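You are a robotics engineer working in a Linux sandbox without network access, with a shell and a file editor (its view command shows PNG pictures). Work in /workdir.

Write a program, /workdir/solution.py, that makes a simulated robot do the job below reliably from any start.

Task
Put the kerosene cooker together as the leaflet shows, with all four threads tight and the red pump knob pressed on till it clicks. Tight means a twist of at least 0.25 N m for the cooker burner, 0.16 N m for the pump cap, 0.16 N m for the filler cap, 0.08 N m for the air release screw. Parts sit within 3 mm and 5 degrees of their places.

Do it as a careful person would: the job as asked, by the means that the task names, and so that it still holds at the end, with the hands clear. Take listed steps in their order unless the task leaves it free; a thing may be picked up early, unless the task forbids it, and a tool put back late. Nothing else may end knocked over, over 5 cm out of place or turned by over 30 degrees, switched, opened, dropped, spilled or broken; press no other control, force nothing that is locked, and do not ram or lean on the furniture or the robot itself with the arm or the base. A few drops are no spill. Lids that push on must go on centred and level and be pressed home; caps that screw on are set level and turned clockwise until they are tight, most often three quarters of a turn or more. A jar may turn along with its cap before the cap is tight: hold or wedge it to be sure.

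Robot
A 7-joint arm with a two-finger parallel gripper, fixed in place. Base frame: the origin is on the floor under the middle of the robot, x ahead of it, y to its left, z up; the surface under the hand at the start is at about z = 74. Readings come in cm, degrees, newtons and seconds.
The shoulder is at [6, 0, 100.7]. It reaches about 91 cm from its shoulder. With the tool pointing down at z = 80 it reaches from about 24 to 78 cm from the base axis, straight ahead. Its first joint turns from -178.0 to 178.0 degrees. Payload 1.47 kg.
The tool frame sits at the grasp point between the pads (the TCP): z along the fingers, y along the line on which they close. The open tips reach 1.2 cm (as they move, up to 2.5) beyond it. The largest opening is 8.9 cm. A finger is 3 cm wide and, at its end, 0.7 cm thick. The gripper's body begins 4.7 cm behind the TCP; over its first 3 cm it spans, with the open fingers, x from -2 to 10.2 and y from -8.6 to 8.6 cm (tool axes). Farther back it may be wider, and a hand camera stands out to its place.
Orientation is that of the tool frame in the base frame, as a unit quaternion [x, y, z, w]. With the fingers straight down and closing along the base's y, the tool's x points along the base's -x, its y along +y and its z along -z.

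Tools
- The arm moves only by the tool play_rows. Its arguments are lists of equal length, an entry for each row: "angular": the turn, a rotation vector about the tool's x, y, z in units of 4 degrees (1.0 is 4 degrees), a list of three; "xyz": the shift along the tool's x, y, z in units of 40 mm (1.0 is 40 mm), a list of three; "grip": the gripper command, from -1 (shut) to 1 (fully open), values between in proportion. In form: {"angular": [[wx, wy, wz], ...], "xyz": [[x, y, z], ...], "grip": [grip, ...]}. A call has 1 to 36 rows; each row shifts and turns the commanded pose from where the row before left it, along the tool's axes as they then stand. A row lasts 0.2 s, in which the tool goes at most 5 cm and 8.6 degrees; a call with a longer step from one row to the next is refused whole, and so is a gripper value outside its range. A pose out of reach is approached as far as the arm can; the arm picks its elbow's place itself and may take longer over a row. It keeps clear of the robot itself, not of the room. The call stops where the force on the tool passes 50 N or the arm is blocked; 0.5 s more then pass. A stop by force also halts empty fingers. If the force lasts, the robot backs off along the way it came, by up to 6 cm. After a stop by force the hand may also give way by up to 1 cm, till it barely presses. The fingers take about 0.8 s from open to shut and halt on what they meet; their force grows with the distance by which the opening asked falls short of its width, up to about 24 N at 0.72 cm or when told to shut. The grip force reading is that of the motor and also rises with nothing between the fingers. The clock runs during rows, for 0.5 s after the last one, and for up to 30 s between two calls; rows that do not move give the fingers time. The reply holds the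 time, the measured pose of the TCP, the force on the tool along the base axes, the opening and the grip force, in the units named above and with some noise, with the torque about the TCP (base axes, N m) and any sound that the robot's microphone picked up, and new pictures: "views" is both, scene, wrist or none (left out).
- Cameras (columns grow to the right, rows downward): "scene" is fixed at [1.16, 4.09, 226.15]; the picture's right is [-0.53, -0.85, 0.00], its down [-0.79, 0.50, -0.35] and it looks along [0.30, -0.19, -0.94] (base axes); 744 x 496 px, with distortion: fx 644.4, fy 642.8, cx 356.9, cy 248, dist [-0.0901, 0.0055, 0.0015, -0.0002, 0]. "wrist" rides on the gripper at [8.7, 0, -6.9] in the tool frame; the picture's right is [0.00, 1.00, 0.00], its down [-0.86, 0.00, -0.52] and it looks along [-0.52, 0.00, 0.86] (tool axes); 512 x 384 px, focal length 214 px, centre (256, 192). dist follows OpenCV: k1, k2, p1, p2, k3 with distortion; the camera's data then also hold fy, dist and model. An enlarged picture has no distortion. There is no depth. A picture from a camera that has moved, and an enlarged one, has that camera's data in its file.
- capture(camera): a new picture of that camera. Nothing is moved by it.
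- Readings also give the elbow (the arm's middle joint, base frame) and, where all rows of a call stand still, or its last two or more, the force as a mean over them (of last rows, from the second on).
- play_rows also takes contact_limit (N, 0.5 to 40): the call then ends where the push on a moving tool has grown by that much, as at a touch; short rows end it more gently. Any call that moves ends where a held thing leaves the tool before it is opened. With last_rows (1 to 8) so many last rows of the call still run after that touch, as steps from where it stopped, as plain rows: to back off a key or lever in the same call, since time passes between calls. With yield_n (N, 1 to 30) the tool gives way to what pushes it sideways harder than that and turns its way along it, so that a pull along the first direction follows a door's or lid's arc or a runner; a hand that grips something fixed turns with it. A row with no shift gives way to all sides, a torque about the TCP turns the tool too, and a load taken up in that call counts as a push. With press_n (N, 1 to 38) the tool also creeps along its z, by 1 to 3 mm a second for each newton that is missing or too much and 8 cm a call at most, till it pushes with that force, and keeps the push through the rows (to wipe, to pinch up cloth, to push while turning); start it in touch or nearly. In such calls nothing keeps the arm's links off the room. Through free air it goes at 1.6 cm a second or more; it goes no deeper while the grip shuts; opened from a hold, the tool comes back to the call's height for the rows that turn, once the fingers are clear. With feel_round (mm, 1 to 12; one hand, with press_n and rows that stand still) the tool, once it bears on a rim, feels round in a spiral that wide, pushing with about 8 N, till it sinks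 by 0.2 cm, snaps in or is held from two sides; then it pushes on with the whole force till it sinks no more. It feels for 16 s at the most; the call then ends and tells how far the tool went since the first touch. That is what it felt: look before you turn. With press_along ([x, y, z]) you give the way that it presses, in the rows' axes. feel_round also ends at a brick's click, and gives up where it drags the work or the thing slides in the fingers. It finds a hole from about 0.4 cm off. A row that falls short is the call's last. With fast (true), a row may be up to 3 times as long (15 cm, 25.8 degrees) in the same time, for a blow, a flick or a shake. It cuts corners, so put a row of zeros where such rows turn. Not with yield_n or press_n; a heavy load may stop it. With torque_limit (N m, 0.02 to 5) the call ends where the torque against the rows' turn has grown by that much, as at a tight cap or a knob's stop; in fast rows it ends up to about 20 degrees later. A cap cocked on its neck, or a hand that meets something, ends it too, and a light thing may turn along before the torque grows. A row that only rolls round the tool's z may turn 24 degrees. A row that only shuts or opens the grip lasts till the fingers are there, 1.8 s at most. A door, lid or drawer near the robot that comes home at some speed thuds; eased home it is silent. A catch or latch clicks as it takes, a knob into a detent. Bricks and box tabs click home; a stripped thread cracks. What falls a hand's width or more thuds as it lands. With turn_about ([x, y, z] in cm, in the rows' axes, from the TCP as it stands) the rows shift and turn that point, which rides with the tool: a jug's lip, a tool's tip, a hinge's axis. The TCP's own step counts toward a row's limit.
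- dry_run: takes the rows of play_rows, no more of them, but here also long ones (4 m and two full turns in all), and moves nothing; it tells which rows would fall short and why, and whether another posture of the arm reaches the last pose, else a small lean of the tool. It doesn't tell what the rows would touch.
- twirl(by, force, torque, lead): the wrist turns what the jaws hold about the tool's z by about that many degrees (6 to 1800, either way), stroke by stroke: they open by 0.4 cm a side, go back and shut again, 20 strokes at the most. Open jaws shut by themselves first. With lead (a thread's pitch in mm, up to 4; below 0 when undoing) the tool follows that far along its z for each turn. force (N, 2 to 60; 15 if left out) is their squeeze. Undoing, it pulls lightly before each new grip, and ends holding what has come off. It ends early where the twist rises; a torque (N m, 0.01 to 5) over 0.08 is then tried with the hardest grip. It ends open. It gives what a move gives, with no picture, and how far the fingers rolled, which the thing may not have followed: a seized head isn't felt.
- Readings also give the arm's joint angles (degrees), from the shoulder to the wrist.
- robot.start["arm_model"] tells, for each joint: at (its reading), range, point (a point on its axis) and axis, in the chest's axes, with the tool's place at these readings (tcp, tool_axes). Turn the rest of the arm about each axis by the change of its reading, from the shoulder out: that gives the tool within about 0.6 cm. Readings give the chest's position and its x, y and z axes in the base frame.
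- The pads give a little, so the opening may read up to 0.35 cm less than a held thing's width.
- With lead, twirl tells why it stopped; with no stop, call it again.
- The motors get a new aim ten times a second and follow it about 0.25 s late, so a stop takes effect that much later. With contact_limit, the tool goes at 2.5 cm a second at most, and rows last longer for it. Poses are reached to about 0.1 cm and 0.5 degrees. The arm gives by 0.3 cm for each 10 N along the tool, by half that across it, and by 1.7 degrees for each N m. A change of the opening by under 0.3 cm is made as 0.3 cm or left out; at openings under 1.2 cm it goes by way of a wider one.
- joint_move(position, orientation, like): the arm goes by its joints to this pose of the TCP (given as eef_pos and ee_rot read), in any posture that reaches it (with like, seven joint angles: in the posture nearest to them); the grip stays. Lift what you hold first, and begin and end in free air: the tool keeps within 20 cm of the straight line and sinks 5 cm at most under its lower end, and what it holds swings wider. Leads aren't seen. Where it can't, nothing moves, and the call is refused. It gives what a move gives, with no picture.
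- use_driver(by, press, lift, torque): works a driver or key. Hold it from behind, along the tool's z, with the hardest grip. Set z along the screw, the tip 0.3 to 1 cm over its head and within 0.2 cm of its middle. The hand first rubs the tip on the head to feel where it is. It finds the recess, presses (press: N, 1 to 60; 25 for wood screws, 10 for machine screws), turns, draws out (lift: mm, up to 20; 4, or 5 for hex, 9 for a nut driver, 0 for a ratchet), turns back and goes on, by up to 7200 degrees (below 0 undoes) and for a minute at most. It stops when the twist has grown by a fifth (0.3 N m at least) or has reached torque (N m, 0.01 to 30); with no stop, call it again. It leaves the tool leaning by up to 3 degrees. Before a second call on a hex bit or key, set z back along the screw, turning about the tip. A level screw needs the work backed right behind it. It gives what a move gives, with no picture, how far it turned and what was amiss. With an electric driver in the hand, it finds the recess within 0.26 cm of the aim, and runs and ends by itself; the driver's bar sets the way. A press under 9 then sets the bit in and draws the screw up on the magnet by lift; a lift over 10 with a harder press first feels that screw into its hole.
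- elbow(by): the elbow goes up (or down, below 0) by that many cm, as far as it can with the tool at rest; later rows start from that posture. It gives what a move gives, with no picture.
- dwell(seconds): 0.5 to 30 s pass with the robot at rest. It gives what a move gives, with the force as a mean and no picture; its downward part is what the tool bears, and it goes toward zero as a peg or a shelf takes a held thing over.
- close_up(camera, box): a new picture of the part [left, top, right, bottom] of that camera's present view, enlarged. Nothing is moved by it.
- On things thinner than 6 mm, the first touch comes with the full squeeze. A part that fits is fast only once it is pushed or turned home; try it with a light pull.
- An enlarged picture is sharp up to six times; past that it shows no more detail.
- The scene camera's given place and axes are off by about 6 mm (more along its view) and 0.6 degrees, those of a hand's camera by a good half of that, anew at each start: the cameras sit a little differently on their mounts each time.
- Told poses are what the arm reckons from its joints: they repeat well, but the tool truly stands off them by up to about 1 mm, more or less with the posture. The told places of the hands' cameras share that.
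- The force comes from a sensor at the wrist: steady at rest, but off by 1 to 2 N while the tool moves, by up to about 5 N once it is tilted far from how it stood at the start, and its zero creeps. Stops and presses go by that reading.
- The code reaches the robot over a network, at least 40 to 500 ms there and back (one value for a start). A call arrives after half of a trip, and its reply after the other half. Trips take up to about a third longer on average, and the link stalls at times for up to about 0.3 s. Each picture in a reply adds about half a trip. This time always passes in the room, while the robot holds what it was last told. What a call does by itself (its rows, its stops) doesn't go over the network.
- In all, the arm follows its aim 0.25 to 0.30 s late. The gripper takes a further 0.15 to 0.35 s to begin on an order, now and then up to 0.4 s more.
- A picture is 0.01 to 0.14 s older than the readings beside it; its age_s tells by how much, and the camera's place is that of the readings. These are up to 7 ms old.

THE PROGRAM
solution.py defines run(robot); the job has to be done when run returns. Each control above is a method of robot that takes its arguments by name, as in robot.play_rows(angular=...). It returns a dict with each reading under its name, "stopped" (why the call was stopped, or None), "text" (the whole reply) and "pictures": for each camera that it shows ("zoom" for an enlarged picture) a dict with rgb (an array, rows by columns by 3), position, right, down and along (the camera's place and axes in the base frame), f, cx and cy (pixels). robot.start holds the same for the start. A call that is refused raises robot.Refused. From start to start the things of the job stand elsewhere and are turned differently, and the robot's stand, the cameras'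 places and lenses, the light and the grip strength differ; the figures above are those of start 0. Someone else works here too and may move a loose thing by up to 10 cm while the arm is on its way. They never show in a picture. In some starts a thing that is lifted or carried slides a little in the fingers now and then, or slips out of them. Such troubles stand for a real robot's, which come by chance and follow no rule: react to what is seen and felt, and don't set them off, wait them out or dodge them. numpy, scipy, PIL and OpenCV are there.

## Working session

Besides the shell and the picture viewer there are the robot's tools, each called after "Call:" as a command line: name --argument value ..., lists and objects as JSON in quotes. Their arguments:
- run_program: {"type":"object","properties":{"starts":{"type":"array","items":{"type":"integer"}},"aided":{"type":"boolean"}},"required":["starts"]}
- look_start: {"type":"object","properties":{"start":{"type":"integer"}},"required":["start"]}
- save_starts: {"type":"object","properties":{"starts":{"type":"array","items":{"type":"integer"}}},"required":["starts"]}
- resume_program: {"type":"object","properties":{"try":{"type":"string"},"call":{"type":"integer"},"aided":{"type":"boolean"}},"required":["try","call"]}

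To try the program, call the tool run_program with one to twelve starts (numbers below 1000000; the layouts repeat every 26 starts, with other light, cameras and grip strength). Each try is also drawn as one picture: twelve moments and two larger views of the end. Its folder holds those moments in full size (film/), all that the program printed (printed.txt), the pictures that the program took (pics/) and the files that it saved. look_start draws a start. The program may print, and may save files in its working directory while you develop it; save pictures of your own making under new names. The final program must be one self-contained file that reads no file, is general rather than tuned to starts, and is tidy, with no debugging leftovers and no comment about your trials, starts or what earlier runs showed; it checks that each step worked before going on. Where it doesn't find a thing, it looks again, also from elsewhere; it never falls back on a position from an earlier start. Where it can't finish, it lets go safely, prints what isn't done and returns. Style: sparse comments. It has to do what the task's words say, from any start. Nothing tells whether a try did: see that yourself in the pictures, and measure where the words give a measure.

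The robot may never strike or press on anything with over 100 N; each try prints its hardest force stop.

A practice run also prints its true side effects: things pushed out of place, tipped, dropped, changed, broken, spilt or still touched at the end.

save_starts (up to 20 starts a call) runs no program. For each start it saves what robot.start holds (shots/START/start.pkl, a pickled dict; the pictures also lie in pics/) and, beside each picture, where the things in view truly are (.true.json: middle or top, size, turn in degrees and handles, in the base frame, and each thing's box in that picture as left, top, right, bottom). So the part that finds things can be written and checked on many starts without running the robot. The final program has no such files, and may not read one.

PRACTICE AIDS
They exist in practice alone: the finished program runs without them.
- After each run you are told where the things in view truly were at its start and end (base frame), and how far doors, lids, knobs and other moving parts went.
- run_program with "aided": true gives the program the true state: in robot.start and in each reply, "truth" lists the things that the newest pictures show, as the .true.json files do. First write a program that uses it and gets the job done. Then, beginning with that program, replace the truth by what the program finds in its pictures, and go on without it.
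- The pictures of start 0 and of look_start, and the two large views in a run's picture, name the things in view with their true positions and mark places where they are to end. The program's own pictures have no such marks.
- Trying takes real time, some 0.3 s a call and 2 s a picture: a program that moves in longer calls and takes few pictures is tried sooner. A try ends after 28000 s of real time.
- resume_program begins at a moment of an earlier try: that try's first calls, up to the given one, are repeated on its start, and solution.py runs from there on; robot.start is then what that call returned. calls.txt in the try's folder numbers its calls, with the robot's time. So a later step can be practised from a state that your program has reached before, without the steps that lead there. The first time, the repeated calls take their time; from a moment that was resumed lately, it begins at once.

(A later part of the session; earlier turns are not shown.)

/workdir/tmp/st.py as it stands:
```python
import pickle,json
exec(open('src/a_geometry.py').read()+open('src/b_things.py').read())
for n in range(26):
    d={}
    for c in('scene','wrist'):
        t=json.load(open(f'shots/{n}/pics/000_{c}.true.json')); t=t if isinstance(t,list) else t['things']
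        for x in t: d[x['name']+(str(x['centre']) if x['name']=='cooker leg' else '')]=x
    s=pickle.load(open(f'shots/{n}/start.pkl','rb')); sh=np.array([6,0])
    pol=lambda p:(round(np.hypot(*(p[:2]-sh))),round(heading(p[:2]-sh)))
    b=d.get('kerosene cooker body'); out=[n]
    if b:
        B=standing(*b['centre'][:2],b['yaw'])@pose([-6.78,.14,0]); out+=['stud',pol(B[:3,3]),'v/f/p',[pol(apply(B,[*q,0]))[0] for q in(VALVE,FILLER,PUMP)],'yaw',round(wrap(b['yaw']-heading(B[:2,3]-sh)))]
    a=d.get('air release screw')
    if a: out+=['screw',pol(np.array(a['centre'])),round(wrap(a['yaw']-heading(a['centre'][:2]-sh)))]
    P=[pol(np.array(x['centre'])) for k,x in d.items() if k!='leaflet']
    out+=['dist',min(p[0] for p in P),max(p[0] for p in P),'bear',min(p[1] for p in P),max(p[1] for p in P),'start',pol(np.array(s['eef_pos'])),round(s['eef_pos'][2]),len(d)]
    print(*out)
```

```bash
cd /workdir && grep -n "joint_move" runs/018*/log.txt | cut -c1-200; sed -n '/fit 1 stud/,/saved prepared/p' runs/018_start53/log.txt runs/018_start59/log.txt | cut -c1-220 | head -30; python3 tmp/st.py
```

```text
runs/018_start53/log.txt:2:    . 2 8.4s joint_move   [57.19, 8.99, 117.98] F [0.3, -0.5, 0.3] M [0.05, 0.06, 0.03] o 8.88 0.1 ['q', 10, -10, 0, 102, 0, 63, 0] 
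runs/018_start53/log.txt:9:    . 27 26.5s joint_move   [39.35, -39.91, 118.01] F [0.1, -0.2, 0.1] M [0.04, 0.03, 0.01] o 8.88 0.1 ['q', -49, -10, -1, 102, 0, 63, 0] 
runs/018_start53/log.txt:13:    . 36 44.9s joint_move   [65.01, 10.66, 105.04] F [-0.1, -0.1, -0.1] M [0.02, -0.01, 0.0] o 8.88 0.0 ['q', 10, 26, 1, 68, 0, 86, 0] 
runs/018_start53/log.txt:224:    . 274 394.6s joint_move   [62.36, 2.63, 96.31] F [0.1, 0.3, -0.2] M [-0.05, 0.02, -0.02] o 3.77 24.2 ['q', 8, 3, -5, 126, -6, 24, 11] 
runs/018_start53/log.txt:450:    . 464 705.3s joint_move   [44.94, 28.38, 83.64] F [0.1, 0.0, -0.2] M [-0.02, -0.03, 0.01] o 4.61 0.0 ['q', 36, 25, -1, 158, 0, -61, 1] 
runs/018_start59/log.txt:8:    . 26 33.1s joint_move   [57.78, -5.26, 117.97] F [0.1, -0.1, 0.1] M [0.01, 0.02, 0.01] o 8.9 0.1 ['q', -5, -10, -1, 102, 0, 63, 0] 
runs/018_start59/log.txt:14:    . 45 68.6s joint_move   [40.66, 46.1, 105.01] F [0.1, -0.1, 0.1] M [0.02, 0.01, 0.0] o 8.9 0.0 ['q', 51, 21, 3, 77, -1, 83, -114] 
runs/018_start59/log.txt:17:    . 56 83.8s joint_move   [56.38, 28.05, 104.98] F [-0.1, 0.0, -0.2] M [0.0, -0.01, -0.01] o 8.9 0.2 ['q', 29, 20, 0, 77, 0, 82, 115] 
runs/018_start59/log.txt:22:    . 67 124.1s joint_move   [51.45, 25.28, 117.94] F [0.1, -0.2, 0.3] M [0.01, 0.02, 0.02] o 8.9 0.2 ['q', 29, -10, 0, 102, 0, 63, 0] 
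runs/018_start59/log.txt:27:    . 84 141.2s joint_move   [6.88, 51.99, 117.95] F [-0.1, -0.4, 0.2] M [0.04, -0.04, -0.01] o 8.9 0.2 ['q', 86, -10, 3, 102, 1, 63, 0] 
runs/018_start59/log.txt:30:    . 93 154.9s joint_move   [58.02, -0.82, 117.99] F [0.1, -0.1, 0.2] M [0.0, 0.02, 0.0] o 8.9 0.0 ['q', 0, -10, 0, 102, 0, 63, 0] 
runs/018_start59/log.txt:39:    . 104 175.8s joint_move   [40.49, 76.23, 83.9] F [0.2, -0.2, 0.3] M [0.0, 0.01, 0.02] o 7.01 0.1 ['q', 67, 68, -1, 45, -5, 33, 10] 
runs/018_start59/log.txt:72:    . 162 250.1s joint_move   [57.23, -9.03, 118.0] F [0.0, -0.2, -0.1] M [0.03, -0.01, 0.01] o 5.38 27.6 ['q', -6, -10, -3, 102, -1, 63, 0] 
runs/018_start59/log.txt:87:    . 185 304.9s joint_move   [44.48, 45.73, 108.0] F [-0.1, -0.2, 0.2] M [0.01, -0.03, 0.0] o 5.38 27.7 ['q', 48, 8, 2, 96, 0, 57, 0] 
runs/018_start59/log.txt:97:    . 218 340.0s joint_move   [57.23, -9.07, 118.0] F [-0.1, 0.0, 0.1] M [0.01, 0.0, 0.01] o 5.38 27.7 ['q', -10, -10, 0, 101, 0, 63, 0] 
runs/018_start59/log.txt:112:    . 241 395.4s joint_move   [44.43, 45.8, 108.0] F [-0.1, -0.1, 0.2] M [-0.01, -0.02, 0.0] o 5.38 27.4 ['q', 49, 8, 1, 96, 0, 57, 0] 
runs/018_start59/log.txt:122:    . 274 430.5s joint_move   [57.2, -9.02, 118.02] F [-0.3, -0.1, 0.1] M [0.02, -0.04, 0.02] o 5.38 27.7 ['q', -10, -10, 0, 102, 0, 63, 0] 
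runs/018_start59/log.txt:137:    . 297 485.6s joint_move   [44.47, 45.74, 108.02] F [-0.3, 0.0, 0.2] M [-0.01, -0.04, -0.01] o 5.38 27.5 ['q', 49, 8, 1, 96, 0, 57, 0] 
runs/018_start59/log.txt:147:    . 330 520.6s joint_move   [57.24, -9.11, 118.01] F [-0.1, -0.4, 0.2] M [0.06, -0.02, 0.03] o 5.38 27.7 ['q', -8, -10, -2, 102, 0, 63, 0] 
runs/018_start72/log.txt:8:    . 26 24.7s joint_move   [56.95, -10.24, 117.97] F [-0.1, -0.5, 0.0] M [0.08, -0.01, 0.04] o 8.88 0.0 ['q', -10, -10, -1, 102, 0, 63, 0] 
runs/018_start72/log.txt:12:    . 35 43.7s joint_move   [43.23, 42.86, 104.96] F [-0.3, -0.3, 0.1] M [0.04, -0.05, 0.0] o 8.88 0.0 ['q', 49, 18, 0, 80, 0, 82, 0] 
runs/018_start72/log.txt:98:    . 146 211.5s joint_move   [-0.09, 50.1, 107.96] F [-0.1, -0.2, 0.4] M [0.01, -0.02, -0.02] o 6.2 0.0 ['q', 94, -10, 3, 116, 1, 54, 0] 
runs/018_start72/log.txt:378:    . 393 610.0s joint_move   [28.76, 55.49, 108.04] F [0.0, -0.4, 0.2] M [0.06, 0.0, -0.01] o 0.0 22.9 ['q', 64, 8, 4, 95, -1, 57, 0] 
runs/018_start72/log.txt:386:    . 411 622.0s joint_move   [19.92, 63.86, 99.38] F [0.2, -0.5, 0.0] M [0.09, 0.02, -0.01] o 2.79 0.1 ['q', 76, 40, 3, 55, -2, 84, -6] 
runs/018_start72/log.txt:393:    . 416 628.8s joint_move   [28.8, 55.54, 108.04] F [0.0, -0.5, 0.0] M [0.07, 0.0, 0.0] o 2.79 0.0 ['q', 68, 8, 0, 95, 0, 57, 0] 
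runs/018_start72/log.txt:401:    . 434 640.3s joint_move   [19.88, 63.85, 99.4] F [-0.1, -0.4, 0.0] M [0.07, -0.01, 0.0] o 2.79 0.2 ['q', 77, 40, 1, 56, -1, 84, -7] 
runs/018_start72/log.txt:408:    . 439 647.0s joint_move   [28.8, 55.53, 108.01] F [0.0, -0.4, 0.2] M [0.05, 0.01, 0.0] o 2.79 0.0 ['q', 69, 8, -2, 95, 0, 57, 0] 
runs/018_start72/log.txt:416:    . 457 658.3s joint_move   [19.97, 63.85, 99.4] F [0.3, -0.7, 0.0] M [0.11, 0.03, 0.0] o 2.79 0.0 ['q', 77, 40, 2, 56, -1, 84, -6] 
runs/018_start72/log.txt:423:    . 462 665.1s joint_move   [28.77, 55.47, 108.02] F [-0.3, -0.6, 0.5] M [0.05, -0.02, 0.0] o 2.79 0.0 ['q', 70, 8, -3, 95, 1, 57, -1] 
runs/018_start72/log.txt:431:    . 480 676.6s joint_move   [19.89, 63.82, 99.3] F [0.4, -0.5, 0.0] M [0.08, 0.05, -0.01] o 2.79 0.1 ['q', 76, 40, 3, 56, -2, 84, -6] 
  fit 1 stud score 0.69 n 65 x [0.06, 0.03] at [66.29, 2.7, 74.0]
    . 70 100.6s rows 1  [66.22, 2.72, 87.31] F [0.0, -0.3, 0.2] M [0.05, 0.0, 0.0] o 3.79 0.1  
    . 71 101.7s dwell   [66.21, 2.71, 87.3] F [0.03, -0.26, 0.18] M [0.05, 0.01, 0.0] o 3.79 0.1  
    . 72 102.5s rows 1  [66.34, 2.63, 87.34] F [0.1, -0.3, -0.3] M [0.05, 0.01, 0.0] o 3.79 0.1  
    . 73 103.6s dwell   [66.33, 2.64, 87.32] F [0.13, -0.26, -0.35] M [0.04, 0.03, 0.0] o 3.79 0.1  
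    . 74 104.4s rows 1  [66.29, 2.74, 87.29] F [0.2, -0.2, -0.3] M [0.03, 0.04, 0.0] o 3.79 0.1  
    . 75 105.4s dwell   [66.29, 2.73, 87.3] F [0.16, -0.15, -0.31] M [0.01, 0.04, 0.0] o 3.79 0.1  
    . 76 110.8s rows 24 {'contact_limit': 6} [66.28, 2.7, 80.39] F [-0.1, -0.4, -0.1] M [0.06, 0.0, 0.0] o 3.79 0.1  
    . 77 112.2s rows 1  [66.28, 2.7, 80.39] F [0.13, -0.44, 0.08] M [-0.09, 0.21, 0.01] o 2.56 23.6  
    . 78 116.7s rows 19  [62.71, 2.72, 80.42] F [6.6, -5.7, 0.0] M [-0.25, 0.12, 0.02] o 2.6 24.0 ['q', 9, 30, -7, 104, 4, 45, 42] 
    . 79 118.3s rows 1  [62.71, 2.71, 80.41] F [0.64, -0.46, -0.06] M [0.07, 0.08, 0.0] o 3.84 0.1  
    . 80 119.6s rows 3  [62.53, 3.25, 86.36] F [0.3, -0.4, -0.3] M [0.07, 0.04, 0.0] o 3.84 0.1  
## saved prepared 80
0 stud (42, -45) v/f/p [59, 59, 59] yaw -1 screw (51, -85) 129 dist 30 83 bear -85 11 start (34, -3) 105 15
1 stud (61, 3) v/f/p [61, 67, 72] yaw -75 screw (45, -25) -136 dist 42 83 bear -47 46 start (45, 30) 110 16
2 stud (54, 43) v/f/p [49, 55, 61] yaw -95 screw (61, -6) 151 dist 35 76 bear -6 96 start (42, 47) 113 16
3 stud (47, 63) v/f/p [38, 44, 50] yaw -111 screw (57, -4) -32 dist 45 78 bear -4 91 start (46, 49) 111 16
4 stud (43, 7) v/f/p [40, 45, 51] yaw -92 screw (49, -48) -42 dist 28 69 bear -59 52 start (43, -23) 104 16
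5 stud (57, 47) v/f/p [67, 61, 55] yaw 86 screw (47, 21) -104 dist 34 75 bear 10 96 start (46, 35) 107 16
6 stud (41, -2) v/f/p [43, 48, 53] yaw -76 screw (51, -63) -69 dist 25 68 bear -63 47 start (41, -34) 112 16
7 stud (63, 40) v/f/p [49, 46, 45] yaw 167 screw (61, 23) -66 dist 50 84 bear 1 88 start (33, 3) 110 16
8 stud (43, 2) v/f/p [40, 46, 52] yaw -90 screw (52, -39) -170 dist 25 66 bear -62 49 start (30, 21) 112 16
9 stud (55, 66) v/f/p [48, 54, 61] yaw -101 screw (42, 8) -168 dist 31 72 bear 8 104 start (33, 21) 112 16
10 stud (58, 57) v/f/p [51, 57, 63] yaw -99 screw (38, 25) 103 dist 31 72 bear 5 93 start (47, 87) 105 16
11 stud (60, 54) v/f/p [50, 56, 63] yaw -109 screw (64, 3) 0 dist 41 75 bear -2 93 start (39, 2) 109 16
12 stud (49, -2) v/f/p [43, 49, 55] yaw -99 screw (33, -41) 156 dist 32 70 bear -54 54 start (42, -45) 111 16
13 stud (39, -38) v/f/p [56, 56, 57] yaw -7 screw (53, -66) -81 dist 27 82 bear -91 7 start (48, -38) 103 16
14 stud (60, 50) v/f/p [43, 42, 42] yaw 177 screw (61, -13) 97 dist 32 68 bear -13 93 start (47, 65) 110 16
15 stud (52, 44) v/f/p [62, 56, 50] yaw 87 screw (61, 0) -155 dist 32 69 bear 0 102 start (40, 93) 107 16
16 stud (47, 37) v/f/p [65, 64, 63] yaw 13 screw (50, 0) 148 dist 38 81 bear -6 89 start (33, 11) 108 16
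17 stud (53, 44) v/f/p [63, 57, 51] yaw 85 screw (57, 30) 10 dist 31 77 bear -1 99 start (37, 77) 106 16
18 stud (60, 53) v/f/p [56, 62, 68] yaw -92 screw (54, 25) -165 dist 43 76 bear 2 84 start (47, -4) 103 16
19 stud (48, 16) v/f/p [36, 42, 48] yaw -120 screw (45, -25) -112 dist 25 76 bear -53 57 start (34, 14) 108 16
20 stud (52, 36) v/f/p [70, 69, 69] yaw 6 screw (65, 5) 125 dist 40 82 bear -1 87 start (33, -6) 106 16
21 stud (45, 11) v/f/p [62, 62, 63] yaw -8 screw (49, -45) -159 dist 42 84 bear -45 58 start (41, -34) 111 16
22 stud (57, 15) v/f/p [48, 55, 61] yaw -107 screw (37, -38) -159 dist 33 70 bear -38 54 start (43, 24) 107 16
23 stud (46, 51) v/f/p [63, 63, 64] yaw -6 screw (66, 8) -153 dist 32 68 bear 8 90 start (38, 12) 103 16
24 stud (63, 29) v/f/p [64, 58, 52] yaw 118 screw (56, -3) 98 dist 39 78 bear -3 88 start (33, -2) 107 16
25 stud (40, 59) v/f/p [55, 56, 58] yaw -17 screw (39, 35) 36 dist 39 78 bear -1 98 start (39, 66) 111 16
```

```bash
cd /workdir && grep -n -B1 "joint_move" runs/018_start53/log.txt runs/018_start59/log.txt | grep -o "[0-9.]*s [a-z_]* [0-9]* *\[[^]]*\]\|'q'.*" | paste - - | head -30; grep -n "elbow" runs/*/calls.txt | head -3; sed -n '440,480p' runs/018_start53/log.txt | cut -c1-200
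```

```text
6.6s rows 30  [57.2, 9.0, 118.01]	'q', 57, -14, -40, 101, -12, 64, 9] 
8.4s joint_move   [57.19, 8.99, 117.98]	'q', 10, -10, 0, 102, 0, 63, 0] 
25.1s rows 12  [39.37, -39.96, 117.87]	'q', -19, -11, -27, 102, -6, 64, 4] 
26.5s joint_move   [39.35, -39.91, 118.01]	'q', -49, -10, -1, 102, 0, 63, 0] 
43.2s rows 29  [62.92, 8.14, 117.88]	'q', 3, 41, 19, 22, -14, 118, 4] ['out of reach, approached as far as the arm can: row 24 (row 24: the arm is stretched; short by 1.3 cm and 1.0 degrees)']
44.9s joint_move   [65.01, 10.66, 105.04]	'q', 10, 26, 1, 68, 0, 86, 0] 
391.8s rows 18  [83.69, 25.52, 95.13]	'q', 17, 67, 8, 26, -10, 60, 6] ['out of reach, approached as far as the arm can: row 4 (row 4: the arm is stretched; short by 1.2 cm and 0.0 degrees)']
394.6s joint_move   [62.36, 2.63, 96.31]	'q', 8, 3, -5, 126, -6, 24, 11] 
703.6s rows 9  [44.87, 28.36, 83.74]	'q', 77, 34, -43, 157, -10, -63, 25] 
705.3s joint_move   [44.94, 28.38, 83.64]	'q', 36, 25, -1, 158, 0, -61, 1] 
31.5s rows 12  [57.82, -5.3, 117.91]	'q', 21, -10, -24, 101, -6, 64, 4] 
33.1s joint_move   [57.78, -5.26, 117.97]	'q', -5, -10, -1, 102, 0, 63, 0] 
66.9s rows 18  [40.65, 46.15, 105.03]	'q', 26, 24, 36, 77, -14, 84, -107] 
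68.6s joint_move   [40.66, 46.1, 105.01]	'q', 51, 21, 3, 77, -1, 83, -114] 
82.0s rows 36  [56.39, 28.05, 105.0]	'q', 56, 24, -37, 77, 14, 84, 106] 
83.8s joint_move   [56.38, 28.05, 104.98]	'q', 29, 20, 0, 77, 0, 82, 115] 
120.8s rows 24  [56.35, 28.02, 117.45]	'q', 29, 41, 0, 22, 0, 117, 115] ['out of reach, approached as far as the arm can: row 4 (row 4: the arm is stretched; short by 0.6 cm and 0.0 degrees)']
124.1s joint_move   [51.45, 25.28, 117.94]	'q', 29, -10, 0, 102, 0, 63, 0] 
139.5s rows 12  [6.82, 51.98, 118.07]	'q', 54, -11, 30, 101, 8, 64, -6] 
141.2s joint_move   [6.88, 51.99, 117.95]	'q', 86, -10, 3, 102, 1, 63, 0] 
152.9s rows 32  [58.02, -0.83, 118.3]	'q', 43, -13, -38, 101, -11, 64, 8] 
154.9s joint_move   [58.02, -0.82, 117.99]	'q', 0, -10, 0, 102, 0, 63, 0] 
174.0s rows 13  [38.88, 67.87, 117.97]	'q', 62, 47, 14, 26, -16, 74, 10] ['out of reach, approached as far as the arm can: row 2 (row 2: the arm is stretched; short by 2.1 cm and 0.0 degrees)']
175.8s joint_move   [40.49, 76.23, 83.9]	'q', 67, 68, -1, 45, -5, 33, 10] 
248.5s rows 12  [57.31, -9.09, 117.91]	'q', 15, -10, -22, 101, -5, 63, 4] 
250.1s joint_move   [57.23, -9.03, 118.0]	'q', -6, -10, -3, 102, -1, 63, 0] 
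303.3s rows 10  [44.47, 45.8, 108.1]	'q', 25, 8, 27, 96, -5, 57, 4] 
304.9s joint_move   [44.48, 45.73, 108.0]	'q', 48, 8, 2, 96, 0, 57, 0] 
338.3s rows 12  [57.16, -9.14, 117.96]	'q', 17, -11, -24, 102, -6, 64, 4] 
340.0s joint_move   [57.23, -9.07, 118.0]	'q', -10, -10, 0, 101, 0, 63, 0] 
    . 455 691.4s rows 32  [45.93, 29.06, 81.84] F [-0.3, -0.4, -0.1] M [0.05, -0.04, 0.0] o 3.0 24.2 ['q', 11, 14, 25, 131, -12, 28, 9] 
    . 456 692.5s dwell   [45.96, 29.02, 81.85] F [-0.12, -0.36, -0.1] M [0.05, -0.01, 0.0] o 3.0 24.4  
  fit 94 air screw score 0.65 n 158 x [0.0, -0.01] at [47.42, 30.09, 80.33]
  fit 95 air screw score 0.67 n 158 x [-0.11, -0.01, 0.13, -0.88] at [47.35, 30.04, 80.17]
    . 458 694.8s rows 2  [46.04, 29.04, 77.5] F [0.4, 0.0, -0.6] M [-0.01, 0.06, 0.0] o 3.0 24.0  
    . 459 696.9s rows 9 {'contact_limit': 4} [45.96, 29.03, 76.74] F [0.1, 0.1, 0.3] M [-0.01, 0.0, 0.0] o 3.0 24.1  ['stopped in row 8: the force on the tool change']
    . 460 698.3s rows 1  [45.96, 29.01, 76.73] F [0.0, -0.14, 0.14] M [0.01, -0.03, 0.0] o 4.2 0.0  
    . 461 699.6s rows 3  [45.99, 29.0, 82.77] F [-0.3, 0.0, 0.1] M [-0.01, -0.05, -0.01] o 4.2 0.1  
    . 462 701.0s rows 1  [46.01, 29.01, 82.67] F [-0.06, -0.04, 0.13] M [-0.02, -0.03, -0.01] o 4.61 0.0  
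    . 463 703.6s rows 9  [44.87, 28.36, 83.74] F [0.5, 0.2, 0.1] M [-0.05, 0.03, 0.01] o 4.61 0.0 ['q', 77, 34, -43, 157, -10, -63, 25] 
    . 464 705.3s joint_move   [44.94, 28.38, 83.64] F [0.1, 0.0, -0.2] M [-0.02, -0.03, 0.01] o 4.61 0.0 ['q', 36, 25, -1, 158, 0, -61, 1] 
    . 465 706.4s dwell   [44.96, 28.35, 83.61] F [0.06, -0.02, -0.17] M [-0.02, -0.03, 0.0] o 4.61 0.1  
  fit 96 air screw score 0.65 n 167 x [-0.01, -0.02, -0.06] at [47.42, 30.08, 75.21]
    . 467 708.2s rows 2  [44.99, 28.28, 78.34] F [0.1, 0.0, 0.2] M [-0.04, 0.0, 0.01] o 4.61 0.1  
    . 468 709.3s dwell   [44.99, 28.29, 78.36] F [0.17, 0.09, 0.11] M [-0.05, 0.03, 0.02] o 4.61 0.1  
  fit 97 air screw score 0.65 n 165 x [-0.01, 0.01, 0.13] at [47.41, 30.09, 75.21]
    . 470 712.0s rows 6 {'contact_limit': 6} [44.93, 28.29, 76.58] F [0.3, -0.1, -0.2] M [-0.01, -0.01, 0.04] o 4.61 0.0  
    . 471 713.4s rows 1  [44.92, 28.31, 76.6] F [0.28, 0.23, 0.35] M [0.01, 0.02, 0.04] o 3.0 23.6  
    . 472 715.0s rows 5  [44.9, 28.23, 81.58] F [0.1, -0.4, -0.4] M [0.02, -0.02, 0.05] o 3.0 24.0  
    . 473 716.0s dwell   [44.93, 28.25, 81.57] F [0.17, -0.36, -0.35] M [0.0, -0.01, 0.05] o 3.0 23.8  
  fit 98 air screw score 0.64 n 165 x [0.02, -0.05] at [47.4, 30.06, 80.19]
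  fit 99 air screw score 0.66 n 164 x [-0.05, -0.05, 0.12, -2.43] at [47.44, 30.09, 80.0]
    . 475 721.7s rows 17  [48.11, 30.61, 81.42] F [-0.1, 0.0, -0.1] M [0.02, -0.03, 0.01] o 3.0 24.0 ['q', 34, 55, 4, 61, -2, 102, 1] 
    . 476 722.7s rows 2  [48.13, 30.6, 77.85] F [-0.2, 0.0, 0.1] M [0.03, -0.05, 0.01] o 3.0 24.1  
    . 477 725.5s rows 16 {'contact_limit': 3} [48.13, 30.62, 77.11] F [-0.1, -0.3, 0.4] M [0.02, 0.02, 0.0] o 3.0 23.7  ['stopped in row 11: the force on the tool chang']
    . 478 726.7s rows 1  [48.13, 30.62, 77.1] F [-0.08, -0.29, 0.17] M [0.06, -0.02, -0.01] o 4.2 0.1  
    . 479 728.5s rows 6  [48.12, 30.59, 83.07] F [-0.5, 0.1, 0.2] M [0.01, -0.08, 0.04] o 4.2 0.1  
-- plan air screw [36.0, 50.0, 78.0, 0.0, 0.0] 0.1cpu
    . 480 729.9s rows 1  [48.12, 30.59, 83.09] F [-0.47, 0.02, 0.26] M [0.04, -0.06, 0.02] o 4.61 0.0  
    . 481 732.1s rows 8  [46.75, 29.62, 84.67] F [0.3, -0.2, 0.2] M [0.02, 0.04, -0.01] o 4.61 0.0  
    . 482 733.2s dwell   [46.77, 29.62, 84.66] F [0.2, -0.23, 0.31] M [0.02, 0.04, 0.0] o 4.61 0.1  
  fit 100 air screw score 0.65 n 136 x [0.05, 0.02, -1.11] at [46.8, 29.65, 74.0]
    . 484 735.1s rows 2  [46.78, 29.66, 80.07] F [0.0, -0.2, 0.3] M [0.03, -0.01, -0.01] o 4.61 0.1  
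    . 485 736.1s dwell   [46.79, 29.62, 80.07] F [-0.11, -0.21, 0.14] M [0.03, -0.05, 0.0] o 4.61 0.1  
  fit 101 air screw score 0.59 n 134 x [0.01, 0.02, -0.93] at [46.81, 29.67, 74.0]
    . 487 739.2s rows 9 {'contact_limit': 6} [46.83, 29.66, 77.64] F [0.2, -0.2, 0.7] M [0.02, 0.03, 0.0] o 4.61 0.0  
    . 488 740.4s rows 1  [46.82, 29.66, 77.64] F [0.21, -0.19, 0.68] M [0.03, 0.05, 0.0] o 3.0 23.8  
    . 489 742.0s rows 5  [46.77, 29.66, 82.68] F [0.2, -0.1, -0.2] M [0.0, 0.02, 0.0] o 3.0 23.9  
    . 490 743.1s dwell   [46.77, 29.65, 82.64] F [0.21, -0.19, 0.15] M [0.01, 0.04, 0.0] o 3.0 24.1  
  fit 102 air screw score 0.59 n 137 x [-0.01, -0.01] at [46.75, 29.67, 79.0]
  fit 103 air screw score 0.64 n 130 x [-0.19, -0.02, 0.21, 1.77] at [46.64, 29.6, 78.79]
```

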